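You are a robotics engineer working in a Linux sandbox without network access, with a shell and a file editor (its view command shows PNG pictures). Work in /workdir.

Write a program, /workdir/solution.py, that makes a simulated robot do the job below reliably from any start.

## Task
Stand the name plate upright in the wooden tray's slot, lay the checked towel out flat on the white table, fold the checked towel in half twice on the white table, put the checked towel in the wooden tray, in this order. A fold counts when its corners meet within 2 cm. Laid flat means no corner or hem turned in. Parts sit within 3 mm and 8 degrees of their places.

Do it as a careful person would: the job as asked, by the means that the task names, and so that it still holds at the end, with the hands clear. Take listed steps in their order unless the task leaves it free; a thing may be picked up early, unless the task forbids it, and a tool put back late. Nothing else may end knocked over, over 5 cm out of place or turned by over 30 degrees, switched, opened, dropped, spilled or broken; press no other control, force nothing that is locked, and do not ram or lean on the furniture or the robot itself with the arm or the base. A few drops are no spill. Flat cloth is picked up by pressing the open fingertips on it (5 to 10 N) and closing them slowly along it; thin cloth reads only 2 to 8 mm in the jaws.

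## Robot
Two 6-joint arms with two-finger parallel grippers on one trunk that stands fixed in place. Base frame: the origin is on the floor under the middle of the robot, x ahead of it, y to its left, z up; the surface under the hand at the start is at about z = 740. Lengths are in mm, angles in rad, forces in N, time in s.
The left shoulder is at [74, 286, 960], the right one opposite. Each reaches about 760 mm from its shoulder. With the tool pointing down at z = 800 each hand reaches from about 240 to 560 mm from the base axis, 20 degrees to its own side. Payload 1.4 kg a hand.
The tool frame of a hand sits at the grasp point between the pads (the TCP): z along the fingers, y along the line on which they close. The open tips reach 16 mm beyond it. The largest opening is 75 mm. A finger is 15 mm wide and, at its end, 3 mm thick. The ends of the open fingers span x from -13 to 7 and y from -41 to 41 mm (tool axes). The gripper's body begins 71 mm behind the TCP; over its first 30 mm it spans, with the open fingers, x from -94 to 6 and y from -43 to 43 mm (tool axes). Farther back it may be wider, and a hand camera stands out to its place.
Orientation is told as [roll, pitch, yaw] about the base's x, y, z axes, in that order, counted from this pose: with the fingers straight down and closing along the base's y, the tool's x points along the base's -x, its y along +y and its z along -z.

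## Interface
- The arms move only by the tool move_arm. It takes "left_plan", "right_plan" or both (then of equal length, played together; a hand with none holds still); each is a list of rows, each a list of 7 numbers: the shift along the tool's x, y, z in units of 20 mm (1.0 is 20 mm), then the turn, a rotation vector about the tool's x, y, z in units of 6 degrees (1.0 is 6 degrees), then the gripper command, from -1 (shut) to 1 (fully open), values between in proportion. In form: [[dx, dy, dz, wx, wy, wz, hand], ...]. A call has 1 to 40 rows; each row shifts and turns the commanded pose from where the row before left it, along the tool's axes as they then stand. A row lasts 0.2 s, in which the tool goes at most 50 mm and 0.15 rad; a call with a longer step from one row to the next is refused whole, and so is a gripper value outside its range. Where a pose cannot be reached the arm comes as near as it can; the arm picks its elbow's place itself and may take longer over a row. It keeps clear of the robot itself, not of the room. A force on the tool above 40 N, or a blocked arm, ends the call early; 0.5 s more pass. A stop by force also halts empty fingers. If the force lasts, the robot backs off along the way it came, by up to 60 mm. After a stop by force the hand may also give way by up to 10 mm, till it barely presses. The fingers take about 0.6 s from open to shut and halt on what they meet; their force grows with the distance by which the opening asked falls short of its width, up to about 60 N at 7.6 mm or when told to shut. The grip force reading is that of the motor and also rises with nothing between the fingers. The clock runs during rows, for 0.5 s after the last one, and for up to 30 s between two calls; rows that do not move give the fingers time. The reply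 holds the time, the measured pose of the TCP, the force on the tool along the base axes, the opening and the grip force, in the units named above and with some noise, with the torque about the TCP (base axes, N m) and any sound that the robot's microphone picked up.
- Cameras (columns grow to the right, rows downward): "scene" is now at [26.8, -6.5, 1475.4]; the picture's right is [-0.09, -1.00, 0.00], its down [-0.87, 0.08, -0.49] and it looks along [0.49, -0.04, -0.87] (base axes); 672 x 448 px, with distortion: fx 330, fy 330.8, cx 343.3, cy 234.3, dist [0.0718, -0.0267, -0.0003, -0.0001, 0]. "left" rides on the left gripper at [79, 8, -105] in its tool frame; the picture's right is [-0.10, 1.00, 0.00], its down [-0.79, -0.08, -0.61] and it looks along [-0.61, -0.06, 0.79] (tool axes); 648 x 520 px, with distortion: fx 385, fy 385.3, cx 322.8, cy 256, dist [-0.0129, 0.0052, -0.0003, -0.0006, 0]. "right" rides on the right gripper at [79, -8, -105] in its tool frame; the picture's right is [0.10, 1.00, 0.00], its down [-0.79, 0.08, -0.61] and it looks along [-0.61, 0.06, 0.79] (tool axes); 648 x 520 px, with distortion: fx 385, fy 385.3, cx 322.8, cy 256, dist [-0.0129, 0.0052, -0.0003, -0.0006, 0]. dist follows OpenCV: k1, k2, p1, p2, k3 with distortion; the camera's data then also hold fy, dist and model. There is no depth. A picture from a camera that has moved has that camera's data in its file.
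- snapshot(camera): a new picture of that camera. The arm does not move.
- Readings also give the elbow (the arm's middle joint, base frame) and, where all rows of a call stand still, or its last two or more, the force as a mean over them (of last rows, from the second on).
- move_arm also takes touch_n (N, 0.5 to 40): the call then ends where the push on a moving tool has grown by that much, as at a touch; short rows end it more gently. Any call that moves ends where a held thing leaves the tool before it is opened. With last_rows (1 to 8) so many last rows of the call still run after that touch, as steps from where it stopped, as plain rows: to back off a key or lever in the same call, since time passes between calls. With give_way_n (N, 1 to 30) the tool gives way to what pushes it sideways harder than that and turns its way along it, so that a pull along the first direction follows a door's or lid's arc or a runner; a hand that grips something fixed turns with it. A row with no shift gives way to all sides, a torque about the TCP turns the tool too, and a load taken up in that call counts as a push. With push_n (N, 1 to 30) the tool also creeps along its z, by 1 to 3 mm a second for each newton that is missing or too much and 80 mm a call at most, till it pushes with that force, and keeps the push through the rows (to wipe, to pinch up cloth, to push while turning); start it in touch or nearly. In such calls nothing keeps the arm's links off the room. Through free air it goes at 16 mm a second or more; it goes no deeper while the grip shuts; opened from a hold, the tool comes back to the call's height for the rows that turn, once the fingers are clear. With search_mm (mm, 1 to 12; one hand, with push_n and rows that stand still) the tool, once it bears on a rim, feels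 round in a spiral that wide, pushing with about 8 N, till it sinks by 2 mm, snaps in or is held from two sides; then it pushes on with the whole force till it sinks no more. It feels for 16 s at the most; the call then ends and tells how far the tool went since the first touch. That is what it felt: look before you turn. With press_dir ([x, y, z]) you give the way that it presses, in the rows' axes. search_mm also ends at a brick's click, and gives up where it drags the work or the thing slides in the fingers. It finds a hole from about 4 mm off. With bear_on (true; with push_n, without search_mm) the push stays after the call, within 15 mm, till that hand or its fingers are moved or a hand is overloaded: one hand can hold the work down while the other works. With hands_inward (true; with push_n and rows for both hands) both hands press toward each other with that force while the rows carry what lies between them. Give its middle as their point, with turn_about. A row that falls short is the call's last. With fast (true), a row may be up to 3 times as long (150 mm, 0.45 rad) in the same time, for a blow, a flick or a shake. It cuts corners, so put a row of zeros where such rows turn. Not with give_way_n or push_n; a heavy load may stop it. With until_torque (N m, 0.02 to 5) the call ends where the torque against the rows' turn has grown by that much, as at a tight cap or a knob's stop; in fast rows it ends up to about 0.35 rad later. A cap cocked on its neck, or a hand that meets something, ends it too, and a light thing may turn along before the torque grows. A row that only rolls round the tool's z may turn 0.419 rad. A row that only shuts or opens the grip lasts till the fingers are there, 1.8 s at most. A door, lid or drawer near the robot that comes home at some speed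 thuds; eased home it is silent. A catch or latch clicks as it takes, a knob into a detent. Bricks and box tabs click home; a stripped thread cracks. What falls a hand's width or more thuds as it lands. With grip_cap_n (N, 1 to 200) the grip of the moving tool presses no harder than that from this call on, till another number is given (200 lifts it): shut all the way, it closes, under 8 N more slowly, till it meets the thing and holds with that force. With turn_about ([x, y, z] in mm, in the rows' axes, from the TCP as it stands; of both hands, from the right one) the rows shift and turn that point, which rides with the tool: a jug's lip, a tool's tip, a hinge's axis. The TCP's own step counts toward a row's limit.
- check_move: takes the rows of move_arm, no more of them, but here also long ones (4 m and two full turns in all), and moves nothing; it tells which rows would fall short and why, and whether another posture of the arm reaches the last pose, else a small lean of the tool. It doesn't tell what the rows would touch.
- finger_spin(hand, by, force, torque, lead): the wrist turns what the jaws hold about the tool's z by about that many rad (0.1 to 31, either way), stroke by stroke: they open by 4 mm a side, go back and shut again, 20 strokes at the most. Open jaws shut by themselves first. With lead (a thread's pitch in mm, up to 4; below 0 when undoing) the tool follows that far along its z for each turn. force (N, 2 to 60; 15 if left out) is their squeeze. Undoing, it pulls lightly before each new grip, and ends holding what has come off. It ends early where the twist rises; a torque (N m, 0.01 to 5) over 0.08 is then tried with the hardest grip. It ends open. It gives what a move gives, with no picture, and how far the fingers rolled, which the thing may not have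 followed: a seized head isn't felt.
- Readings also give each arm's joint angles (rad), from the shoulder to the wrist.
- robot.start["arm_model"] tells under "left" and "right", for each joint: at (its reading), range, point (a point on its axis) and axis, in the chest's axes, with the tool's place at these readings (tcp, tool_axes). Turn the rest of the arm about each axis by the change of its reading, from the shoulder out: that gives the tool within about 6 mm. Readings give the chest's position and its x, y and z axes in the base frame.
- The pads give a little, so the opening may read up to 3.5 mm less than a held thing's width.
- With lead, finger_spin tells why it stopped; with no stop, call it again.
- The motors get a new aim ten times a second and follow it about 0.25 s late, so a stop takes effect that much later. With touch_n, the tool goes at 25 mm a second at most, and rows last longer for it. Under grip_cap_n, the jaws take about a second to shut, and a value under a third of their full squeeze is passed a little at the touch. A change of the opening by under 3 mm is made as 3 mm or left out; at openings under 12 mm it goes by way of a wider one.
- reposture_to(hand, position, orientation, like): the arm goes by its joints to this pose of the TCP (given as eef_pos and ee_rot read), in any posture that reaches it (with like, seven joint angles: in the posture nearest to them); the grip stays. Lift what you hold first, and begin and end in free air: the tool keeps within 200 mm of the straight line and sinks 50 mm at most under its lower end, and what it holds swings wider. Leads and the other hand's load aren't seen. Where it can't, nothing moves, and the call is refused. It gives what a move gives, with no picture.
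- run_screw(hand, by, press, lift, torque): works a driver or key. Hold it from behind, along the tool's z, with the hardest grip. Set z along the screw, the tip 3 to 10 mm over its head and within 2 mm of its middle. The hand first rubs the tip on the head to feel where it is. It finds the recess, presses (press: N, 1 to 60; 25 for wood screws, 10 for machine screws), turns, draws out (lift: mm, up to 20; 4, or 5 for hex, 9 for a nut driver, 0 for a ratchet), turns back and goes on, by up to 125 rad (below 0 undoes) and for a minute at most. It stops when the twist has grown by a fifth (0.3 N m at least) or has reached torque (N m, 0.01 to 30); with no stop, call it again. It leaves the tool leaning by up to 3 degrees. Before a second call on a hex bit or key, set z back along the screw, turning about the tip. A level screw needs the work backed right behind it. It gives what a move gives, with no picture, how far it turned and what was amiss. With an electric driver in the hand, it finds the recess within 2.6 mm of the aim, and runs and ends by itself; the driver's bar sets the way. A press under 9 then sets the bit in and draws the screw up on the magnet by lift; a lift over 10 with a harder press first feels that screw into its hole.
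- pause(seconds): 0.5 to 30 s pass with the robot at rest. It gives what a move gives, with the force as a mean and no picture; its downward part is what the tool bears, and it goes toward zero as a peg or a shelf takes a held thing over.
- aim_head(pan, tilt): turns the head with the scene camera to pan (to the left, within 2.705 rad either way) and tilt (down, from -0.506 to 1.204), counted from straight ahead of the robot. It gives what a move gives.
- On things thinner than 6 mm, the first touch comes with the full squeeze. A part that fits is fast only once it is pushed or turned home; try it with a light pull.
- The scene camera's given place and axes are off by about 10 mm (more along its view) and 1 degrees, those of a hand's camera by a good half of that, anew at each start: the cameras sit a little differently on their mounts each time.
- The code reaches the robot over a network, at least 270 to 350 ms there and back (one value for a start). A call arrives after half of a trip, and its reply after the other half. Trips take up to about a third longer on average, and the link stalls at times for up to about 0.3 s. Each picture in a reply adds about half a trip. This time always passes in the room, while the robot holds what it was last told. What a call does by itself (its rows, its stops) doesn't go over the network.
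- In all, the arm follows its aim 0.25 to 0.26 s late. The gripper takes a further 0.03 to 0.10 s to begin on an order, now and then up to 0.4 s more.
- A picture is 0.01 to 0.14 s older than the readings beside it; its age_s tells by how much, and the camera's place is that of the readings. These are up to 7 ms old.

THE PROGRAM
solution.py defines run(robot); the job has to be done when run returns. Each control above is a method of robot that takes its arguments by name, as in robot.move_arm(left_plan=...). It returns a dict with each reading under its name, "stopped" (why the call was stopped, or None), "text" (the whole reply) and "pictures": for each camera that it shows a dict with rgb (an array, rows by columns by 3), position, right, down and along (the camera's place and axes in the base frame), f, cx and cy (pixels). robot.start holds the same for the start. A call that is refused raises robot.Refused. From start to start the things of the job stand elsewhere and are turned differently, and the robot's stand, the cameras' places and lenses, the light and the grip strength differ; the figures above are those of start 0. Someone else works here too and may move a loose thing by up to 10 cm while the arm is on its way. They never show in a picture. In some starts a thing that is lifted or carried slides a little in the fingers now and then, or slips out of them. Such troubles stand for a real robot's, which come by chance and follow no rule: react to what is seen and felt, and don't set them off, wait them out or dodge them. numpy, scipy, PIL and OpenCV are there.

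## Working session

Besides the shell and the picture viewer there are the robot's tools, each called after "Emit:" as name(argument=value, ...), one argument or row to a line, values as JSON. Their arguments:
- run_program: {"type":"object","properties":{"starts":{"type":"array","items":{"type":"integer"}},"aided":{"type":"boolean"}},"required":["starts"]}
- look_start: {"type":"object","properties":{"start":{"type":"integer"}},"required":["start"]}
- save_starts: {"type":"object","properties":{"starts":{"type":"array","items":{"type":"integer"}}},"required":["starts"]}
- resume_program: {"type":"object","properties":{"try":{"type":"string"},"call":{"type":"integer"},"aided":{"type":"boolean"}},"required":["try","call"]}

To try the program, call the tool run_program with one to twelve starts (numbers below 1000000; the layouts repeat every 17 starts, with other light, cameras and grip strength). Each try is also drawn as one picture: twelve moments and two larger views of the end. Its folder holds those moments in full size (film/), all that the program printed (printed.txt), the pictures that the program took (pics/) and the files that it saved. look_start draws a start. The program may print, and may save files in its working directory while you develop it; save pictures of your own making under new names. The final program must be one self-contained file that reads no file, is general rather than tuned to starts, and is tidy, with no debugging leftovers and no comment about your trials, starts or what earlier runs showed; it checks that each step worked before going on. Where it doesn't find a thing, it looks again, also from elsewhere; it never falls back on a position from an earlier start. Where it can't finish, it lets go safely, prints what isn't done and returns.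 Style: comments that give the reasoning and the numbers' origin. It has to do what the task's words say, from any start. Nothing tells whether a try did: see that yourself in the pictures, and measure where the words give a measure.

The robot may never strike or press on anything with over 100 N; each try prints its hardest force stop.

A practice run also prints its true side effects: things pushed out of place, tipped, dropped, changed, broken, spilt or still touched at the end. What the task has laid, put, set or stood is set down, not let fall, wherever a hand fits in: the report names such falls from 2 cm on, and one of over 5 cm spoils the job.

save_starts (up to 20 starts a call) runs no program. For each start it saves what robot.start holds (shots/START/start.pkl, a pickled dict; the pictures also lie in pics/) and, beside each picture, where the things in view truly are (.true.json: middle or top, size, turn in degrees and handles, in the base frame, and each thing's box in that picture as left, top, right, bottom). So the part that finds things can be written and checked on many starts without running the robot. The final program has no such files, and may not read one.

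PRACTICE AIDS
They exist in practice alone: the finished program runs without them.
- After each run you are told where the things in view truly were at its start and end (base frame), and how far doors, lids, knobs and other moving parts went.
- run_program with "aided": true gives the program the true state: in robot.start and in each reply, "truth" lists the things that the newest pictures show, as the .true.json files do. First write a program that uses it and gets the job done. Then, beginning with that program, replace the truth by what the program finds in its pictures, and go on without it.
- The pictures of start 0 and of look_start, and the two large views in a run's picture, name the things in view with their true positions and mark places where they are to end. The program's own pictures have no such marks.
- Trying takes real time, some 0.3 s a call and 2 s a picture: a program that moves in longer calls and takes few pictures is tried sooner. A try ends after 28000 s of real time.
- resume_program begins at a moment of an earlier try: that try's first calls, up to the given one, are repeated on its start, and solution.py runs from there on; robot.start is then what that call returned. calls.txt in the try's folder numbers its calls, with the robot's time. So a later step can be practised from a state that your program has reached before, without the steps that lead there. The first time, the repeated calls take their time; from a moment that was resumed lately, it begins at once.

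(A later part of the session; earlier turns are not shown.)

```bash
cd /workdir; cat src/a_core.py
```

```text
from collections import namedtuple

import numpy as np
import cv2
from scipy import ndimage, optimize
from scipy.spatial.transform import Rotation

HANDS = ("left", "right")
SIDE = {"left": 1.0, "right": -1.0}
OTHER = {"left": "right", "right": "left"}
UP = np.array([0.0, 0.0, 1.0])
TABLE_Z = 740.0                       # given height of the work surface
TIP = 16.0                            # the fingertips reach this far beyond the TCP
OPEN_MM = 75.0
DOWN = np.diag([-1.0, 1.0, -1.0])     # tool axes at roll = pitch = yaw = 0
HAND_HULL = np.array([(x, y, z) for y in (-50, 50) for x, z in ((-94, -71), (6, -71), (50, -90), (100, -100))])  # body, camera


class Trouble(Exception):
    """A step cannot be done."""


# ---------------------------------------------------------------- geometry

def vec(*v):
    return np.array(v, float)


def norm(v):
    return float(np.linalg.norm(v))


def unit(v):
    return np.asarray(v, float) / max(norm(v), 1e-9)


def at_height(p, z):
    return vec(p[0], p[1], z)


def heading(v):
    return float(np.arctan2(v[1], v[0]))


def along(angle):
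    return vec(np.cos(angle), np.sin(angle), 0.0)


def wrap(angle, period=2 * np.pi):
    return (angle + period / 2) % period - period / 2


def rot(v):
    return Rotation.from_rotvec(v).as_matrix()


def rotvec(R):
    return Rotation.from_matrix(R).as_rotvec()


def tool_down(yaw, lean=0.0, roll=0.0):
    """Fingers down with the hand camera looking toward yaw; lean swings the fingertips
    that way (about the closing line), roll swings them to the left of it."""
    cy, sy, cl, sl, cr, sr = np.cos(yaw), np.sin(yaw), np.cos(lean), np.sin(lean), np.cos(roll), np.sin(roll)
    return (np.array([[cy, -sy, 0], [sy, cy, 0], [0, 0, 1]]) @ np.array([[cl, 0, -sl], [0, 1, 0], [sl, 0, cl]])
            @ np.array([[1, 0, 0], [0, cr, -sr], [0, sr, cr]]) @ DOWN)


# ---------------------------------------------------------------- arm kinematics

class Arm:
    """Closed-form kinematics; the lengths and limits are taken from the robot's arm_model.
    Joints here: azimuth, shoulder, elbow, wrist pitch, wrist side tilt, roll."""

    def __init__(self, model, chest):
        point, axis = np.array(model["point"]) + chest, np.array(model["axis"])
        at, limits = np.array(model["at"]), np.array(model["range"])
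        self.base = at_height(point[0], point[1][2])
        self.offset = norm(point[1] - self.base)
        self.upper, self.fore = norm(point[3] - point[1]), norm(point[4] - point[3])
        self.crank = at[1] + at[3] - np.arccos((point[4] - point[3])[2] / self.fore)
        wrist = point[6] + axis[6] * ((point[5] - point[6]) @ axis[6])
        self.link = norm(wrist - point[4])
        self.tcp = np.array(model["tool_axes"]) @ (np.array(model["tcp"]) + chest - wrist)
        self.limits = np.array([[-2.5, 2.5], limits[1], limits[3], limits[4],
                                limits[5] - np.pi / 2, limits[6]])
        self.error = np.zeros(6)
        self.floor = lambda points: TABLE_Z          # how high the things under these points are

    def points(self, q):
        """Shoulder, elbow, wrist pitch joint and wrist centre."""
        out = along(q[0])
        pts = [self.base + self.offset * out]
        for length, a in ((self.upper, q[1]), (self.fore, q[1] + q[2] - self.crank),
                          (self.link, q[1] + q[2] + q[3])):
            pts.append(pts[-1] + length * (out * np.sin(a) + UP * np.cos(a)))
        return pts

    def pose(self, q):
        R = self.axes(q[0], q[1] + q[2] + q[3], q[4], q[5])
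        return self.points(q)[3] + R @ self.tcp, R

    @staticmethod
    def axes(azimuth, pitch, side, roll):
        return rot(UP * azimuth) @ Rotation.from_euler("YXZ", [pitch, side, roll]).as_matrix()

    def angles(self, p, R):
        """The inverse of axes."""
        azimuth = heading(p - R @ self.tcp - self.base)
        c, s = np.cos(azimuth), np.sin(azimuth)
        M = np.array([[c, s, 0], [-s, c, 0], [0, 0, 1]]) @ R
        return vec(azimuth, np.arctan2(M[0, 2], M[2, 2]) % (2 * np.pi),
                   -np.arcsin(np.clip(M[1, 2], -1, 1)), np.arctan2(M[1, 0], M[1, 1]))

    def true(self, p, R, sign=1.0):
        """Where the hand is when it reads (p, R): each joint's reading is off by a steady angle."""
        q = self.joints(p, R)
        return (p, R) if q is None else self.pose(q + sign * self.error)

    def read(self, p, R):
        return self.true(p, R, -1.0)

    def joints(self, p, R):
        """The elbow-up solution, or None beyond the arm's length."""
        w = p - R @ self.tcp - self.base
        azimuth, pitch, side, roll = self.angles(p, R)
        r = np.hypot(w[0], w[1]) - self.offset - self.link * np.sin(pitch)
        z = w[2] - self.link * np.cos(pitch)
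        bend = (r * r + z * z - self.upper ** 2 - self.fore ** 2) / (2 * self.upper * self.fore)
        if abs(bend) >= 1:
            return None
        bend = np.arccos(bend)
        shoulder = np.arctan2(r, z) - np.arctan2(self.fore * np.sin(bend), self.upper + self.fore * np.cos(bend))
        elbow = bend + self.crank
        return vec(azimuth, shoulder, elbow, pitch - shoulder - elbow, side, roll)

    def margin(self, p, R):
        """Rad left to the nearest joint limit; a nearly straight elbow counts as one."""
        q = self.joints(p, R)
        if q is None:
            return -1.0
        q = q - self.error
        return float(min((q - self.limits[:, 0]).min(), (self.limits[:, 1] - q).min(),
                         q[2] - self.crank - 0.3))

    def fits(self, p, R, margin=0.1):
        hull = p + HAND_HULL @ R.T
        return (hull[:, 2] - self.floor(hull)).min() > 12 and self.margin(p, R) > margin

    def reach(self, tip, yaw, lean=0.0, on_table=False, slew=90):
        """The pose with the fingertips at tip that is nearest to the wished lean and yaw, slew degrees off at the
        most. On the table both tips must be level, and beyond 38 degrees of lean the camera would touch."""
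        leans = np.arange(-22, 39, 4) if on_table else np.arange(-10, 91, 8)
        rolls = [0] if on_table else np.arange(-60, 61, 10)
        grid = np.radians([(t, l, r) for t in np.arange(-slew, slew + 1, 5 if on_table else 10) for l in leans for r in rolls])
        grid = np.vstack([[0, lean, 0], grid])
        cost = (9 if on_table else 1) * grid[:, 0] ** 2 + (grid[:, 1] - lean) ** 2 + 1.5 * grid[:, 2] ** 2
        for turn, tilt, roll in grid[np.argsort(cost, kind="stable")]:
            R = tool_down(yaw + turn, tilt, roll)
            p = tip - TIP * R[:, 2]
            if self.fits(p, R) and (not on_table or self.margin(p + 60 * UP, R) > 0.05):
                return p, R
        return None

    def hold(self, tip, yaw, lean=0.0):
        """The same for a hand that carries cloth. It gains reach by swinging its fingers away from the
        robot, if possible about the base's y, which doesn't twist a hem held between both hands."""
        outward = heading(tip - self.base)
        grid = np.array([(tilt, share * outward, turn) for tilt in np.radians(np.arange(-35, 100, 5))
                         for share in (0, 0.35, 0.7, 1) for turn in np.radians(np.arange(-180, 180, 15))])
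        cost = 0.3 * grid[:, 0] ** 2 + 2 * (grid[:, 1] * np.sin(grid[:, 0])) ** 2 + grid[:, 2] ** 2
        for tilt, way, turn in grid[np.argsort(cost, kind="stable")]:
            R = rot(tilt * along(way - np.pi / 2)) @ tool_down(yaw + turn, lean)
            p = tip - TIP * R[:, 2]
            if self.fits(p, R, 0.12):
                return p, R
        return None


# ---------------------------------------------------------------- cameras

class View:
    """A picture with the pinhole model of its camera (R: right, down, along as columns)."""

    def __init__(self, picture, camera="scene"):
        self.camera, self.tool, self.opening = camera, None, OPEN_MM
        self.rgb = np.ascontiguousarray(picture["rgb"][:, :, :3]).astype(np.uint8)
        self.K = np.array([[picture["f"], 0, picture["cx"]],
                           [0, picture.get("fy", picture["f"]), picture["cy"]], [0, 0, 1.0]])
        self.dist = np.array(picture.get("dist", np.zeros(5)), float)
        axes = np.array([picture["right"], picture["down"], picture["along"]], float).T
        self.R = Rotation.from_matrix(axes).as_matrix()
        self.p = np.array(picture["position"], float)
        self.given = self.p, self.R

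    def hues(self, blur=0.8):
        """log(R/G) and log(G/B): shadows hardly change these."""
        f = cv2.GaussianBlur(self.rgb.astype(np.float32), (0, 0), blur) + 4
        return np.log(f[..., 0] / f[..., 1]), np.log(f[..., 1] / f[..., 2])

    def hidden(self):
        """The pixels that a hand camera's own fingers and gripper cover, with a margin."""
        mask = np.zeros(self.rgb.shape[:2], np.uint8)
        if self.tool is not None:
            p, R = self.tool
            for side in (-1, 1):
                finger = [(x, side * (self.opening / 2 + y), z) for x, y, z in
                          ((7, 0, 16), (7, 3, 16), (-13, 0, 16), (7, 27, -50), (-50, 0, -60), (7, 0, -75), (7, 20, -75))]
                cv2.fillConvexPoly(mask, cv2.convexHull(self.project(p + finger @ R.T).astype(np.int32)), 1)
            mask[int(self.project(p + R @ vec(6, 0, -64))[1]):] = 1
        return cv2.dilate(mask, np.ones((13, 13), np.uint8)) > 0

    def inside(self, pixels, margin=0):
        rows, columns = self.rgb.shape[:2]
        return ((pixels >= margin) & (pixels <= vec(columns - 1, rows - 1) - margin)).all(-1)

    def project(self, points):
        points = np.asarray(points, float)
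        c = (points - self.p) @ self.R
        depth = np.maximum(c[..., 2], 1e-3)
        x, y = c[..., 0] / depth, c[..., 1] / depth
        r2 = np.minimum(x * x + y * y, 2.2)       # the lens polynomial holds only within the picture
        k1, k2, p1, p2, k3 = self.dist[:5]
        gain = 1 + r2 * (k1 + r2 * (k2 + r2 * k3))
        u = x * gain + 2 * p1 * x * y + p2 * (r2 + 2 * x * x)
        v = y * gain + p1 * (r2 + 2 * y * y) + 2 * p2 * x * y
        return np.stack([self.K[0, 0] * u + self.K[0, 2], self.K[1, 1] * v + self.K[1, 2]], -1)

    def rays(self, pixels):
        pixels = np.asarray(pixels, float)
        flat = cv2.undistortPoints(pixels.reshape(-1, 1, 2), self.K, self.dist).reshape(-1, 2)
        d = np.c_[flat, np.ones(len(flat))] @ self.R.T
        return (d / np.linalg.norm(d, axis=1, keepdims=True)).reshape(pixels.shape[:-1] + (3,))

    def on_level(self, pixels, z):
        d = self.rays(pixels)
        return self.p + d * ((z - self.p[2]) / np.minimum(d[..., 2], -1e-3))[..., None]


# ---------------------------------------------------------------- motion

ROW_MM, ROW_RAD = 20.0, np.radians(6.0)      # the units of a move_arm row


class Body:
    """Moves the arms to poses in the base frame. Rows are relative, so the commanded pose
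    (aim) is kept here; it differs from the measured one when a hand presses on something."""

    def __init__(self, robot):
        self.robot, self.now = robot, robot.start
        chest = np.array(self.now["chest position"], float)
        self.arm = {h: Arm(robot.start["arm_model"][h], chest) for h in HANDS}
        self.grip = {h: 1.0 for h in HANDS}
        self.told = {h: self.reading(h) for h in HANDS}
        self.mount = {camera: np.zeros(6) for camera in ("scene",) + HANDS}    # shift and turn, camera axes
        self.seat = {}                                                         # hand cameras, tool axes
        for hand in HANDS:
            view, (p, R) = View(robot.start["pictures"][hand]), self.reading(hand)
            self.seat[hand] = R.T @ (view.p - p), R.T @ view.R

    def reading(self, hand):
        R = Rotation.from_euler("xyz", self.now[hand + "_ee_rot"]).as_matrix() @ DOWN
        return np.array(self.now[hand + "_eef_pos"], float), R

    def pose(self, hand):
        return self.arm[hand].true(*self.reading(hand))

    def aim(self, hand):
        return self.arm[hand].true(*self.told[hand])

    def tip(self, hand):
        p, R = self.pose(hand)
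        return p + TIP * R[:, 2]

    def width(self, hand):
        return float(self.now[hand + "_grip_width"])

    def look(self, camera):
        view = View(self.robot.snapshot(camera=camera)["pictures"][camera], camera)
        if camera in HANDS:
            view.opening = self.width(camera)
        return self.correct(view)

    def correct(self, view):
        """Puts the view's camera where it truly is; a hand's view also gets the tool's pose."""
        p, R = view.given
        if view.camera in HANDS:
            shift, turn = self.seat[view.camera]
            view.tool = self.arm[view.camera].true(p - R @ turn.T @ shift, R @ turn.T)
            p, R = view.tool[0] + view.tool[1] @ shift, view.tool[1] @ turn
        mount = self.mount[view.camera]
        view.p, view.R = p + R @ mount[:3], R @ rot(mount[3:])
        return view

    def play(self, paths, **options):
        """paths: for each hand a list of (position, axes, grip), one for each row."""
        count = max(len(path) for path in paths.values())
        paths = {h: [(*self.arm[h].read(p, R), grip) for p, R, grip in path] for h, path in paths.items()}
        plans, last = {h: [] for h in paths}, dict(self.told)
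        for k in range(count):
            ends = {h: path[min(k, len(path) - 1)] for h, path in paths.items()}
            parts = max(max(norm(p - last[h][0]) / 49, norm(rotvec(last[h][1].T @ R)) / 0.148)
                        for h, (p, R, _) in ends.items())       # a row goes 50 mm and 0.15 rad at the most
            parts /= 3 if options.get("fast") else 1
            for hand, (*end, grip) in ends.items():
                for p, R in self.route(hand, last[hand], end, int(parts) + 1, False):
                    p0, R0 = last[hand]
                    row = np.r_[R0.T @ (p - p0) / ROW_MM, rotvec(R0.T @ R) / ROW_RAD, np.clip(grip, -1, 1)]
                    plans[hand].append([float(x) for x in row])
                    last[hand] = p, R
        for first in range(0, max(map(len, plans.values())), 40):
            part = {hand + "_plan": rows[first:first + 40] for hand, rows in plans.items()}
            self.now = self.robot.move_arm(**part, **options)
            for hand in plans:
                self.grip[hand] = part[hand + "_plan"][-1][6]
            if self.now["stopped"]:
                break
        stopped = self.now["stopped"]
        for hand, path in paths.items():
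            p, R = self.reading(hand)
            astray = norm(p - path[-1][0]) > 35 or norm(rotvec(R.T @ path[-1][1])) > 0.12
            self.told[hand] = (p, R) if self.now["stopped"] or astray else path[-1][:2]
            stopped = stopped or (astray and "fell short")
        return stopped

    def settle(self, hands):
        """For hands in free air. A row that falls a little short ends its call unnoticed, and all later
        rows are off by as much; friction alone leaves 7 mm and 1.2 degrees. An absolute move sets that right."""
        for hand in hands:
            (p, R), (aim, axes) = self.reading(hand), self.told[hand]
            if norm(p - aim) > 9 or norm(rotvec(R.T @ axes)) > 0.025:
                print("  settle", hand[0], "%.0f %.1f" % (norm(p - aim), np.degrees(norm(rotvec(R.T @ axes)))))
                try:
                    self.now = self.robot.reposture_to(
                        hand=hand, position=aim.tolist(), like=list(self.now[hand + "_joint angles"]),
                        orientation=Rotation.from_matrix(axes @ DOWN).as_euler("xyz").tolist())
                except self.robot.Refused:
                    self.told[hand] = p, R

    def route(self, hand, start, goal, count, by_joints):
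        """count poses from start to goal, on a straight line or evenly in the joints."""
        arm = self.arm[hand]
        steps = np.arange(1, count + 1) / count
        if by_joints:
            q0, q1 = arm.joints(*start), arm.joints(*goal)
            if q0 is not None and q1 is not None:
                return [arm.pose(q0 + s * (q1 - q0)) for s in steps]
        turn = rotvec(start[1].T @ goal[1])
        return [(start[0] + s * (goal[0] - start[0]), start[1] @ rot(s * turn)) for s in steps]

    def move(self, goals, step=40.0, by_joints=False, grip=None, rest=0, **options):
        """goals: for each hand a pose or a list of poses, passed together, at step mm a row."""
        goals = {h: g if isinstance(g, list) else [g] for h, g in goals.items()}
        last = {h: self.aim(h) for h in goals}
        paths = {h: [] for h in goals}
        for k in range(max(len(g) for g in goals.values())):
            ends = {h: g[min(k, len(g) - 1)] for h, g in goals.items()}
            count = 1
            while True:
                legs = {h: self.route(h, last[h], ends[h], count, by_joints) for h in goals}
                over = max(max(norm(b[0] - a[0]) / step, norm(rotvec(a[1].T @ b[1])) / 0.14)
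                           for h, leg in legs.items() for a, b in zip([last[h]] + leg, leg))
                if over <= 1.0:
                    break
                count = max(count + 1, int(count * over))
            for h, leg in legs.items():
                paths[h] += [(p, R, self.grip[h] if grip is None else grip) for p, R in leg]
            last = ends
        return self.play({h: path + path[-1:] * rest for h, path in paths.items()}, **options)

    def approach(self, hand, goal, back, distances):
        """Nears goal by way of these distances along back. Friction leaves the hand a few mm off its aim,
        by a lag that changes little while no joint turns back; each step makes up for most of the lag read."""
        self.move({hand: (goal[0] + distances[0] * back, goal[1])}, step=6, rest=1)
        for before, distance in zip(distances, distances[1:]):
            (p, R), (aim, axes) = self.pose(hand), self.aim(hand)
            lag = goal[0] + before * back - p
            self.move({hand: (aim + 0.75 * lag + (distance - before) * back, goal[1] @ R.T @ axes)}, step=6, rest=1)

    def jaws(self, hands, grip, rows=4, rest=2, **options):
        """Brings the fingers to grip over that many rows while the arms stand still."""
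        paths = {}
        for hand in hands:
            values = list(np.linspace(self.grip[hand], grip, rows + 1)[1:]) + [grip] * rest
            paths[hand] = [(*self.aim(hand), g) for g in values]
        return self.play(paths, **options)


def opening(mm):
    """The gripper command for that opening."""
    return 2.0 * mm / OPEN_MM - 1.0
```

```bash
cd /workdir; cat src/d_towel.py
```

```text
# ---------------------------------------------------------------- seeing the table and the towel

TABLE_SIZE = vec(590, 1070)       # as measured, like the towel's size
CHECK = 20.0                      # the towel is 22 by 16 checks
TOWEL = vec(440, 320)
CLOTH_Z = TABLE_Z + 1.5
RES = 2.0                         # mm a pixel in top views, about the scene camera's resolution


def level_grid(low, high):
    x, y = np.meshgrid(np.arange(low[0], high[0], RES), np.arange(low[1], high[1], RES), indexing="ij")
    return np.stack([x, y, np.full_like(x, CLOTH_Z)], -1)


def find_table(view, tray):
    """The table top's (low, high) corners. It stands square to the robot, so each edge is a line with a
    gradient nearly all along it. The stand hides the near edge, which follows from the depth."""
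    grid = level_grid((200, -1100), (1100, 1100))
    x, y = grid[:, 0, 0], grid[0, :, 1]
    red, yellow = view.hues(0.5)
    layers = [sample(image, view.project(grid)) for image in (np.log(view.rgb[..., 1] + np.float32(10)), 3 * red, 3 * yellow)]

    def edges(axis, part):
        slopes = [ndimage.gaussian_filter(layer, np.roll((2, 6), axis), order=np.roll((1, 0), axis)) for layer in layers]
        return np.percentile(np.linalg.norm(slopes, axis=0)[part], 20, axis=1 - axis)

    back = edges(0, np.s_[:, np.abs(y - tray[1] + np.sign(tray[1]) * 250) < 300]) * (np.abs(x - tray[0] - 300) < 180)
    far = x[np.argmax(back > 0.7 * back.max())]
    sides = edges(1, (x > far - 400) & (x < far - 15))
    pairs = sides * np.interp(y + TABLE_SIZE[1], y, ndimage.maximum_filter1d(sides, 21), right=0)
    right = y[np.argmax(pairs * (np.abs(y + TABLE_SIZE[1] / 2 - tray[1]) < TABLE_SIZE[1] / 2 - 70))]
    return vec(far - TABLE_SIZE[0], right), vec(far, right + TABLE_SIZE[1])


class Top:
    """The table from above, in units of the towel's red ink; the white checks look like the table."""

    def __init__(self, view, table, tray):
        self.low = table[0] - 30
        grid = level_grid(self.low, table[1] + 30)
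        self.points, pixels = grid[..., :2], view.project(grid)
        behind = view.on_level(pixels, RIM_Z + 30)
        on_tray = [(np.abs(into(tray, p)) < TRAY_HALF + (25, 8)).all(-1) for p in (grid, behind)]
        self.seen = (view.inside(pixels, 2) & (sample(view.hidden().astype(np.float32), pixels) < 0.5) &
                     (sample(view.rgb[..., 0], pixels) > 28) & ~on_tray[0] & ~on_tray[1] &
                     ((self.points > table[0] - 5) & (self.points < table[1] + 5)).all(-1))
        red = sample(view.hues(0.5)[0], pixels)
        # Against the table, log(R/G) measures 0.27 more on pink checks and 0.93 more on red ones.
        ink = np.interp(red - np.percentile(red[self.seen], 20), (0.03, 0.27, 0.5, 0.93), (0, 1, 1.5, 2))
        self.ink = (ink * self.seen).astype(np.float32)
        self.cloth = self.outline()

    def outline(self):
        """The patch that holds the most red checks, with the white ones filled in."""
        inked = cv2.morphologyEx((self.ink > 0.7).astype(np.uint8), cv2.MORPH_OPEN, np.ones((3, 3), np.uint8))
        closed = cv2.morphologyEx(inked, cv2.MORPH_CLOSE, cv2.getStructuringElement(cv2.MORPH_ELLIPSE, (21, 21)))
        labels, _ = ndimage.label(ndimage.binary_fill_holes(closed))
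        reds = np.bincount(labels.ravel(), ((self.ink > 1.6) & (labels > 0)).ravel())
        return (labels == reds.argmax()) & (reds.max() > 100)

    def share(self):
        return self.cloth.sum() * RES ** 2 / TOWEL.prod()

    def at(self, points, image=None):
        image = self.ink if image is None else image.astype(np.float32)
        return sample(image, ((points - self.low) / RES)[..., ::-1])

    def inner(self, depth):
        """The points that lie at least that deep inside the outline."""
        return self.points[cv2.distanceTransform(self.cloth.astype(np.uint8), cv2.DIST_L2, 5) * RES >= depth]

    def bare(self, clearance):
        """The points with nothing but table that far round them."""
        free = (self.seen & ~self.cloth).astype(np.uint8)
        return self.points[cv2.distanceTransform(free, cv2.DIST_L2, 5) * RES >= clearance]

    def offset(self, other, point, guess, radius, reach):
        """Where the cloth that lies round point here lies in the other view: the shift, within reach of
        guess, and how alike the two then look (0 to 1)."""
        half, more = int(radius / RES), int(reach / RES)
        patch, window = (point + cells((-n, -n), (n + 1, n + 1)) * RES for n in (half, half + more))
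        ours, weight = self.at(patch), self.at(patch, self.seen) * (np.linalg.norm(patch - point, axis=-1) < radius)
        theirs, seen = other.at(window + guess), other.at(window + guess, other.seen)
        sums = [cv2.matchTemplate(np.float32(a * seen), np.float32(b * weight), cv2.TM_CCORR)
                for a, b in ((theirs, ours), (theirs ** 2, 1), (1, ours ** 2))]
        likeness = sums[0] / np.sqrt(np.maximum(sums[1] * sums[2], 1.0))
        best = np.array(np.unravel_index(likeness.argmax(), likeness.shape))
        print("   offset", guess + (best - more) * RES, "%.2f" % likeness.max(), radius)
        return guess + (best - more) * RES, likeness.max()

    def within(self, tip, reach):
        """The point that lies deepest in the outline within reach of tip: at a corner, on its bisector."""
        depth = cv2.distanceTransform(self.cloth.astype(np.uint8), cv2.DIST_L2, 5)
        depth[np.linalg.norm(self.points - tip, axis=-1) > reach] = 0
        return self.points.reshape(-1, 2)[depth.argmax()] if depth.max() > 0 else tip

    def ends(self, worth, count):
        """The points of the towel, 90 mm or more apart, for which worth, a function of points, is highest."""
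        points, found = self.inner(1), []
        while len(points) and len(found) < count:
            found.append(points[np.argmax(worth(points))])
            points = points[np.linalg.norm(points - found[-1], axis=1) > 90]
        return found

    def grain(self, point):
        """The heading of the threads round point, to a quarter turn: the checks' edges run along them."""
        slopes = as_complex(np.stack(np.gradient(ndimage.gaussian_filter(self.ink, 1)), -1))
        slopes = slopes[self.seen & (np.linalg.norm(self.points - point, axis=-1) < 35)]
        return float(np.angle((np.abs(slopes) * np.exp(4j * np.angle(slopes))).sum()) / 4)

    def reds(self):
        """The middles of the red checks."""
        smooth = ndimage.gaussian_filter(self.ink, 4 / RES)
        peaks = self.points[(smooth == ndimage.maximum_filter(smooth, 9)) & (smooth > 1.35) & self.cloth]
        if not len(peaks):
            return peaks
        around = np.mgrid[-14:15:2, -14:15:2].reshape(2, -1).T
        around = around[np.linalg.norm(around, axis=1) < 15]
        for _ in range(3):
            weights = np.clip(self.at(peaks[:, None] + around) - 1.2, 1e-3, 0.5)
            peaks = peaks + weights @ around / weights.sum(1, keepdims=True)
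        return peaks

    def sheets(self, reds=None):
        """The open parts of the towel, the largest first. Each starts from two red checks, if possible with a third at a right angle."""
        reds = self.reds() if reds is None else reds
        z = as_complex(reds)
        seeds, found, used = [], [], set()
        for i, j in zip(*np.nonzero(np.abs(np.abs(z - z[:, None]) - 2 * CHECK) < 5)):
            step = z[j] - z[i]
            seeds.append((abs(abs(step) - 2 * CHECK) + min(np.abs(z - z[i] - 1j * step).min(), 8), i, np.angle(step)))
        for _, i, angle in sorted(seeds):
            if i not in used:
                found.append(Sheet(self, reds, i, angle))
                used.update(found[-1].members)
        found.sort(key=lambda sheet: -len(sheet.members))
        return [sheet for k, sheet in enumerate(found)
                if all(np.isin(sheet.members, larger.members).mean() < 0.5 for larger in found[:k])]


def as_complex(points):
    return np.asarray(points, float) @ (1, 1j)


def cells(low, high):
    return np.mgrid[low[0]:high[0], low[1]:high[1]].transpose(1, 2, 0)


def on_towel(points):
    return ((points > 0) & (points < TOWEL)).all(-1)


def worst(errors):
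    return np.sqrt(np.mean(np.sort(errors)[..., -3:] ** 2, -1))


Corner = namedtuple("Corner", "flaw frame")       # frame: (x, y, yaw), with the cloth in its first quadrant
CORNERS = [vec(x * TOWEL[0], y * TOWEL[1], k * np.pi / 2) for k, (x, y) in enumerate(((0, 0), (1, 0), (1, 1), (0, 1)))]
ROUND_CORNER = (cells((-1, -1), (3, 3)).reshape(-1, 2) + 0.5) * CHECK      # 3 by 3 checks and the table next to them
CLEAN = 0.36        # a corner that lies flat has a flaw of 0.05 to 0.3, one with a check missing over 0.55


class Sheet:
    """An open part of the towel, followed from red check to red check. Places on the cloth are
    counted in mm from corner 0, with x along a long hem."""

    def __init__(self, top, reds, seed, angle):
        self.top, self.turn = top, np.exp(1j * angle)
        self.members, self.on_cloth, self.on_table = [seed], np.zeros((1, 2)), reds[[seed]]
        steps = 2 * CHECK * np.array([(1, 0), (0, 1), (-1, 0), (0, -1)])
        while True:
            nexts, joined = np.unique((self.on_cloth[:, None] + steps).reshape(-1, 2), axis=0, return_counts=True)
            misses = as_complex(reds) - as_complex(self.place(nexts))[:, None]
            back = as_complex(self.on_table)[np.linalg.norm(nexts[:, None] - self.on_cloth, axis=-1).argmin(1)]
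            misses /= np.exp(1j * np.angle(back - as_complex(self.place(nexts)) + 1e-9))[:, None]
            # A ridge brings the next check nearer, but hardly takes it aside.
            gaps = np.hypot(misses.real / np.where(misses.real > 0, 2.5, 1), misses.imag) / np.minimum(joined, 1.5)[:, None]
            gaps[:, self.members] = gaps[np.isin(as_complex(nexts), as_complex(self.on_cloth))] = np.inf
            fits = gaps.min(1) < min(gaps.min() + 1.5, 5.5)       # the surest ones first
            if not fits.any():
                break
            self.members += list(gaps.argmin(1)[fits])
            self.on_cloth, self.on_table = np.vstack([self.on_cloth, nexts[fits]]), reds[self.members]
        self.find_hems()
        self.corners = [Corner(worst(self.errors(out_of(corner, ROUND_CORNER), ROUND_CORNER.min(1) > 0)),
                               self.frames(corner[:2]) + (0, 0, corner[2])) for corner in CORNERS]

    def frames(self, points):
        """Where these places of the cloth lie and how it is turned there: a rigid fit to the checks near each."""
        m, z, q = as_complex(self.on_cloth), as_complex(self.on_table), as_complex(points)[..., None]
        squares = np.abs(q - m) ** 2
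        wide, close = (np.exp((squares.min(-1, keepdims=True) - squares) / (2 * s * s)) for s in (70, 25))
        wide, close = wide / wide.sum(-1, keepdims=True), close / close.sum(-1, keepdims=True)
        turn = (wide * (z - (wide @ z)[..., None]) * np.conj(m - (wide @ m)[..., None])).sum(-1) + 20 * self.turn
        place = close @ z + turn / np.abs(turn) * (q[..., 0] - close @ m)
        return np.stack([place.real, place.imag, np.angle(turn)], -1)

    def place(self, points):
        return self.frames(points)[..., :2]

    def pattern(self, points):
        """Two sets of stripes add up to 0 (white), 1 (pink) or 2 (red)."""
        return (np.abs(wrap(points - self.on_cloth[0], 2 * CHECK)) < CHECK / 2).sum(-1)

    def find_hems(self):
        """Lays the towel's rectangle at the place that looks most like a corner and takes in most checks."""
        options = []
        for turn in np.arange(4) * np.pi / 2:
            tips = (self.on_cloth[:, None] - out_of(vec(0, 0, turn), (cells((0, 0), (2, 2)) + 0.5) * CHECK).reshape(-1, 2))
            tips = tips.reshape(-1, 2)
            flaws = worst(self.errors(tips[:, None] + out_of(vec(0, 0, turn), ROUND_CORNER), ROUND_CORNER.min(1) > 0))
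            for k in np.argsort(flaws)[:4]:
                for frame in (np.r_[tips[k], turn], np.r_[out_of(np.r_[tips[k], turn], (TOWEL[1], 0)), turn + np.pi / 2]):
                    checks = into(frame, self.on_cloth)       # in doubt, the hem that shows more is the long one
                    options.append((on_towel(checks).sum() - 30 * min(flaws[k], 0.5) - flaws[k] + np.ptp(checks[:, 0]) / 1e4, frame))
        frame = max(options, key=lambda option: option[0])[1]
        self.on_cloth, self.turn = into(frame, self.on_cloth).round(), self.turn * np.exp(1j * frame[2])

    def errors(self, points, inside):
        """How far the ink at these places is from the expected one; a check that is missing is off by 1 or 2."""
        places = self.place(points)
        return np.where(self.top.at(places, self.top.seen) > 0.5,
                        np.abs(self.top.at(places) - self.pattern(points) * inside), 0.6)

    def faults(self):
        """For each of the towel's checks, whether it is not where it belongs."""
        checks = (cells((0, 0), np.int32(TOWEL / CHECK)) + 0.5) * CHECK
        return self.errors(checks, 1) > 0.6

    def insets(self, k):
        """How far from its two ends the hem that starts at corner k first lies open for three checks, on bare table."""
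        count = int(TOWEL[k % 2] / CHECK)
        checks = (cells((0, -1), (count, 3)) + 0.5) * CHECK
        good = (self.errors(out_of(CORNERS[k], checks), checks[..., 1] > 0) < 0.6).all(1)
        starts = np.flatnonzero(np.convolve(good, np.ones(3), "valid") == 3)
        return CHECK * (vec(starts[0], count - 3 - starts[-1]) if len(starts) else vec(count, count))

    def scale(self):
        """How large a mm of flat cloth shows, along and across: the camera's calibration leaves about 2 percent."""
        steps, runs = self.on_cloth[:, None] - self.on_cloth, np.linalg.norm(self.on_table[:, None] - self.on_table, axis=-1)
        return vec(*(np.median(np.r_[runs[(steps == step).all(-1)] / (2 * CHECK), 1.0]) for step in 2 * CHECK * np.eye(2)))

    def slack(self):
        """By how much the shortest of the four hems is too short: ridges take that up."""
        tips = np.array([corner.frame[:2] for corner in self.corners])
        return float(np.max(np.tile(TOWEL * self.scale(), 2) - np.linalg.norm(np.roll(tips, -1, 0) - tips, axis=1)))

    def white_corner(self):
        return int(np.argmin([self.pattern(out_of(corner, (CHECK / 2, CHECK / 2))) for corner in CORNERS]))

    def tip_ink(self, k, close, shift):
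        """How much ink a close view shows at the tip of corner k, against the same piece of each hem two checks on."""
        tip, shares = cells((2, -4), (16, 5)).reshape(-1, 2) * 2 + 1.0, []
        for order in (1, -1):
            pieces = (out_of(CORNERS[k], (tip + (on, 0))[:, ::order]) for on in (0, 2 * CHECK))
            ours, usual = (close.at(self.place(piece) + shift).sum() for piece in pieces)
            shares.append(ours / max(usual, 10))
        print("   nick", k, "%.2f %.2f" % tuple(shares))
        return np.mean(shares)

    def outline(self):
        """The frame (x, y, yaw) in the middle of all that shows ink, and its size along and across the checks."""
        frame = self.frames(self.on_cloth.mean(0))
        points = into(frame, self.top.points[self.top.cloth & (self.top.ink > 0.6)])
        low, high = np.percentile(points, (0.2, 99.8), axis=0)
        return np.r_[out_of(frame, (low + high) / 2), frame[2]], (high - low + RES) / self.scale()
```

```bash
cd /workdir; cat src/k_cloth.py
```

```text
# ---------------------------------------------------------------- handling cloth

PINCH_MM = 44.0          # narrower jaws raise too low a pleat to hold
LAYERS_MM = 60.0         # jaws this wide raise the layers underneath too
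HEM_GRIP = vec(14, 32)   # from the side and from the held hem: the sides then hang straight
LOW_Z = TABLE_Z + 15     # fingertips at the end of a lay-down
STRIP_Z = TABLE_Z + 45   # down to here the strip of cloth beyond the fingers hangs free
WIDE_SPAN = 260.0        # upright grippers that face each other need this much,
LEAN_SPAN = 160.0        # and this much if both lean back by LEAN
LEAN = np.radians(22)

# Where to pinch, the heading along which the jaws are to close, and the heading toward the towel's middle.
Spot = namedtuple("Spot", "point closing inward lean", defaults=[0.0])
Hold = namedtuple("Hold", "turn lean")        # turn: the heading toward the towel's middle, counted from the hand's yaw


class Lost(Exception):
    """The towel isn't in the hand, or not where it was seen: look again."""


class OutOfReach(Lost):
    """No pose of the hand gets to that spot."""


def both(angle):
    """A direction for the left hand and its mirror image for the right one."""
    return {hand: SIDE[hand] * np.radians(angle) for hand in HANDS}


def yaw_of(R):
    return heading(R[:, 1]) - np.pi / 2


def shifted(spot, shift):
    return spot._replace(point=spot.point + shift)


def by_hand(spots):
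    return dict(zip(HANDS, sorted(spots, key=lambda spot: -spot.point[1])))


def glide(start, end, high, low):
    """The way of a lay-down. It sinks at 45 degrees and then levels out, so that the hand outruns the cloth it pays out."""
    return [np.r_[start + s * (end - start), low + (high - low) * (1 - s) ** 1.4] for s in np.linspace(0, 1, 8)]


class ClothHands:
    """Pinches, stretches and lays down. The towel is stiff and keeps its creases. So the jaws close along
    its threads (a slanting crease turns a corner in), each hand turns with the cloth it holds, and cloth is
    always laid down trailing, which draws it flat."""

    def __init__(self, station):
        self.station, self.body = station, station.body
        self.holds = {}
        for arm in self.body.arm.values():
            arm.floor = self.floor

    def floor(self, points):
        """The height of the table, the tray, the name plate or the robot's stand, with some room round them."""
        stand = (points[..., 0] < 170) & (np.abs(points[..., 1]) < 420)
        points = into(self.station.tray, points)
        tray, plate = (np.abs(points) < TRAY_HALF + 25).all(-1), (np.abs(points - (BOX_X, 0)) < (55, 75)).all(-1)
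        return np.select([stand, plate, tray], [895, RIM_Z + 35, RIM_Z], TABLE_Z)

    def look(self):
        return self.station.look_at_table(self.holds)

    def room(self, half=TOWEL[0] / 2 + 40):
        """The table's near and far x, and the y nearest to the robot's that has that much free table on both sides."""
        (near, right), (far, left) = self.station.table
        rim = out_of(self.station.tray, TRAY_HALF * SQUARE)[:, 1]
        right, left = (right, rim.min()) if self.station.near == "left" else (rim.max(), left)
        spare = min(half, (left - right) / 2)
        return near, far, float(np.clip(0, right + spare, left - spare))

    def nearer_hand(self, point):
        return "left" if point[1] > 0 else "right"

    def azimuth(self, hand, point):
        return heading(point - self.body.arm[hand].base[:2])

    def pinch_pose(self, hand, spot, slew=20):
        """Of the two yaws that close the jaws that way, the one whose camera looks at the cloth, if the arm allows."""
        low, high = self.station.table
        wish = heading(along(spot.inward) + 0.3 * along(self.azimuth(hand, spot.point) - SIDE[hand] * 0.5))
        yaw = wish + wrap(spot.closing + np.pi / 2 - wish, np.pi)
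        if ((spot.point > low + 20) & (spot.point < high - 60)).all():
            for turn, off in [(0, 10)] + [(np.pi, 10)] * (not spot.lean) + [(0, slew)] + [(np.pi, slew)] * (not spot.lean):
                pose = self.body.arm[hand].reach(at_height(spot.point, TABLE_Z), yaw + turn, spot.lean, True, off)
                if pose is not None:
                    return pose
        raise OutOfReach("%s %s" % (hand, spot.point))

    def within_reach(self, spots):
        try:
            return all([self.pinch_pose(hand, spot) for hand, spot in spots.items()])
        except OutOfReach:
            return False

    def hover(self, poses, height, grip):
        self.body.move({h: (p + height * UP, R) for h, (p, R) in poses.items()}, by_joints=True, grip=grip)
        self.body.settle(poses)

    def peer(self, spots, height):
        """Each hand's own view of its spot from that height; backing off keeps the spot between the fingers."""
        poses = {}
        for hand, spot in spots.items():
            p, R = self.pinch_pose(hand, spot, 60)
            p, arm = p + height * UP, self.body.arm[hand]
            back = p - 0.6 * (height - 30) * along(yaw_of(R))
            poses[hand] = (back, R) if arm.fits(back, R, 0.05) else (p, R) if arm.fits(p, R, 0.03) else (
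                arm.reach(at_height(spot.point, TABLE_Z + height), yaw_of(R)))
            if poses[hand] is None:
                raise OutOfReach
        self.hover(poses, 0, 1.0)
        return {hand: Top(self.body.look(hand), self.station.table, self.station.tray) for hand in spots}

    def match(self, spots, top):
        """The scene camera is off by up to 20 mm, half the pattern's period. So each hand looks for the
        towel's outline from high up, and then for the checks round its spot. Returns the shifts and the close views."""
        shifts = dict.fromkeys(spots, vec(0, 0))
        for height, radius, reach in ((150, 240, 36), (30, 70, 14)):
            views = self.peer({h: shifted(spot, shifts[h]) for h, spot in spots.items()}, height)
            for hand, close in views.items():
                shifts[hand], likeness = top.offset(close, spots[hand].point, shifts[hand], radius, reach)
                if likeness < 0.76:
                    raise Lost
        return shifts, views

    def take(self, spots, top, jaws=PINCH_MM):
        shifts = self.match(spots, top)[0]
        self.pinch({hand: shifted(spot, shifts[hand]) for hand, spot in spots.items()}, jaws)

    def press_depth(self, hand, p):
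        """The arm is the softer the farther it reaches."""
        return PRESS + 0.06 * max(norm((p - self.body.arm[hand].base)[:2]) - 420, -60)

    def level(self, hands):
        """Half a degree of roll puts all the load on one fingertip, which then only drags the cloth. The
        torque (0.15 N m or more) tells which one, so each hand rolls till it turns round."""
        body, sides = self.body, dict.fromkeys(hands, 0)
        for _ in range(5):
            goals = {}
            for hand, before in list(sides.items()):
                p, R = body.aim(hand)
                axis = unit(np.cross(UP, R[:, 1]))
                torque = axis @ body.now[hand + "_moment"]
                print("   level", hand[0], "%.2f" % torque)
                sides[hand] = side = np.sign(torque) * (abs(torque) > 0.08)
                if side:
                    axes = rot(np.radians(0.45 if side == -before else 0.9) * side * axis) @ R
                    goals[hand] = p + TIP * (R - axes)[:, 2], axes
                if side in (0, -before):
                    del sides[hand]
            if goals:
                body.move(goals, rest=int(bool(sides)))
            if not sides:
                return

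    def pinch(self, spots, jaws=PINCH_MM):
        """Presses the open fingertips on the cloth and closes them along it."""
        body = self.body
        poses = {hand: self.pinch_pose(hand, spot, 30) for hand, spot in spots.items()}
        self.hover(poses, np.clip(min(body.tip(hand)[2] for hand in spots) - TABLE_Z - 8, 22, 55), opening(jaws))
        depths = {hand: self.press_depth(hand, p) + 0.4 * (jaws - PINCH_MM) for hand, (p, _) in poses.items()}
        body.move({h: [(p + 12 * UP, R), (p - depths[h] * UP, R)] for h, (p, R) in poses.items()}, step=9, rest=1)
        self.level(poses)
        felt = {h: (np.degrees(body.pose(h)[1][2, 1]), body.pose(h)[1][:, 0] @ body.now[h + "_moment"], body.tip(h)[2] - TABLE_Z, body.now[h + "_wrist_force"][2]) for h in poses}
        if body.jaws(poses, -1.0, rows=int(jaws / 8)):
            body.jaws(poses, -1.0, rows=2)          # a pleat that gives way can end the call early
        body.move({h: (p + 16 * UP, R) for h, (p, R) in poses.items()}, step=14)
        for hand, (p, R) in poses.items():
            dev_pinch(body, hand, poses[hand], felt[hand])
            if body.width(hand) > 0.5:
                self.holds[hand] = Hold(spots[hand].inward - yaw_of(R), spots[hand].lean)
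        if any(hand not in self.holds for hand in spots):
            raise Lost

    def inward(self, hand):
        return yaw_of(self.body.aim(hand)[1]) + self.holds[hand].turn

    def carry(self, ways, step=30):
        """ways: for each hand a list of places for its fingertips, each with the heading that its cloth is to have there."""
        goals = {}
        for hand, way in ways.items():
            turn, lean = self.holds[hand]
            goals[hand] = [self.body.arm[hand].hold(tip, inward - turn, lean) for tip, inward in way]
            if any(pose is None for pose in goals[hand]):
                raise Lost("no hold %s %s" % (hand, way))
        stopped = self.body.move(goals, step=step, by_joints=True)
        if stopped: print("STOP", stopped[:70], {h: self.body.tip(h).round() for h in ways})
        if stopped or any(self.body.width(hand) < 0.3 for hand in ways):
            raise Lost

    def carry_pair(self, way, span, inward, step=25):
        self.carry({h: [(middle + vec(0, SIDE[h] * span / 2, 0), inward[h]) for middle in way] for h in HANDS}, step)

    def stretch(self, middle, most, inward):
        """Lifts the towel, turns it square to the robot and moves the hands apart till it holds them back; returns that span."""
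        body, ways = self.body, {}
        left, right = (body.tip(hand) for hand in HANDS)
        span, turn = min(max(norm(left - right) - 15, WIDE_SPAN), most - 8), heading(left - right) - np.pi / 2
        for hand in HANDS:
            ways[hand] = [(s * middle + (1 - s) * (left + right) / 2 + SIDE[hand] * span / 2 * along(np.pi / 2 + share * turn),
                           self.inward(hand) if share == 1 else inward[hand] + share * turn) for s, share in ((0.25, 1), (0.65, 0.5), (1, 0))]
        self.carry(ways)
        while True:
            lag = sum(SIDE[h] * (body.aim(h)[0] - body.pose(h)[0])[1] for h in HANDS)
            if lag > 12 or span >= most:
                print("  span %.0f lag %.0f" % (span, lag))
                return span - np.clip(lag - 6, 0, 20)
            span = min(span + 22, most)
            self.carry_pair([middle], span, inward)

    def release(self, slides, level=TABLE_Z, press=1.0, jaws=PINCH_MM):
        """The fingertips open while they press on the table: that spreads the pleat again. Sliding
        meanwhile, they spread it to that side only."""
        body, lands, strokes, ups = self.body, {}, {}, {}
        for hand, slide in slides.items():
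            p, R = body.aim(hand)
            p, R = body.arm[hand].reach(at_height(p + TIP * R[:, 2] + slide, level), yaw_of(R),
                                        self.holds.pop(hand).lean, True, 40) or (p + slide, R)
            down = p - press * (self.press_depth(hand, p) - 6) * UP
            lands[hand], ups[hand] = [(p - slide + 8 * UP, R), (down - slide, R)], (p + 60 * UP, R)
            strokes[hand] = [(down - max(1 - s, 0) * slide, R, opening(min(s + 0.2, 1) * (jaws + 8)))
                             for s in np.linspace(0, 1.2, 7)]
        body.move(lands, step=9)
        body.play(strokes)
        body.move(ups, step=15)

    def let_go(self, hands):
        self.release(dict.fromkeys(hands, np.zeros(3)))

    def put_down(self):
        """Lowers whatever the hands still hold to the table and lets go; empty hands rise clear of it."""
        body = self.body
        self.holds = {hand: hold for hand, hold in self.holds.items() if body.width(hand) > 0.3}
        tips = {hand: body.tip(hand) for hand in self.holds}
        if any(tip[2] > STRIP_Z + 15 for tip in tips.values()):
            near, _, y = self.room()
            shift = vec(max(near + 140, 400), y, 0) - np.mean(list(tips.values()), 0)
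            for hand, tip in tips.items():
                tips[hand] = [body.arm[hand].hold(at_height(tip + shift, z), yaw_of(body.aim(hand)[1]), self.holds[hand].lean)
                              for z in (max(tip[2], 1000), STRIP_Z)]
            body.move({hand: way for hand, way in tips.items() if all(way)}, step=25, by_joints=True)
        if self.holds:
            self.let_go(list(self.holds))
        low = {hand: body.pose(hand) for hand in HANDS if body.tip(hand)[2] < STRIP_Z}
        if low:
            self.hover(low, 50, 1.0)

    def fold_along(self, sheet, v, way, end):
        """Both hands lift the towel by the line v mm from its hem 0-1 and lay it down, going away from
        the robot (way = 1) or toward it, with that line at x = end. The part that leads ends underneath."""
        frames = sheet.frames(vec((HEM_GRIP[0], v), (TOWEL[0] - HEM_GRIP[0], v)))
        self.take(by_hand(Spot(frame[:2], frame[2] + np.pi / 2, frame[2] + turn) for frame, turn in zip(frames, (0, np.pi))), sheet.top)
        y, hanging = self.room()[2], max(v, TOWEL[1] - v)
        span = self.stretch(vec(450, y, TABLE_Z + hanging + 25), TOWEL[0] - 16, both(-90))
        self.carry_pair(glide(vec(end - way * (hanging + 55), y), vec(end, y), TABLE_Z + hanging + 10, LOW_Z), span, both(-90))
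        self.release(dict.fromkeys(HANDS, vec(way * PINCH_MM / 2, 0, 0)))
```

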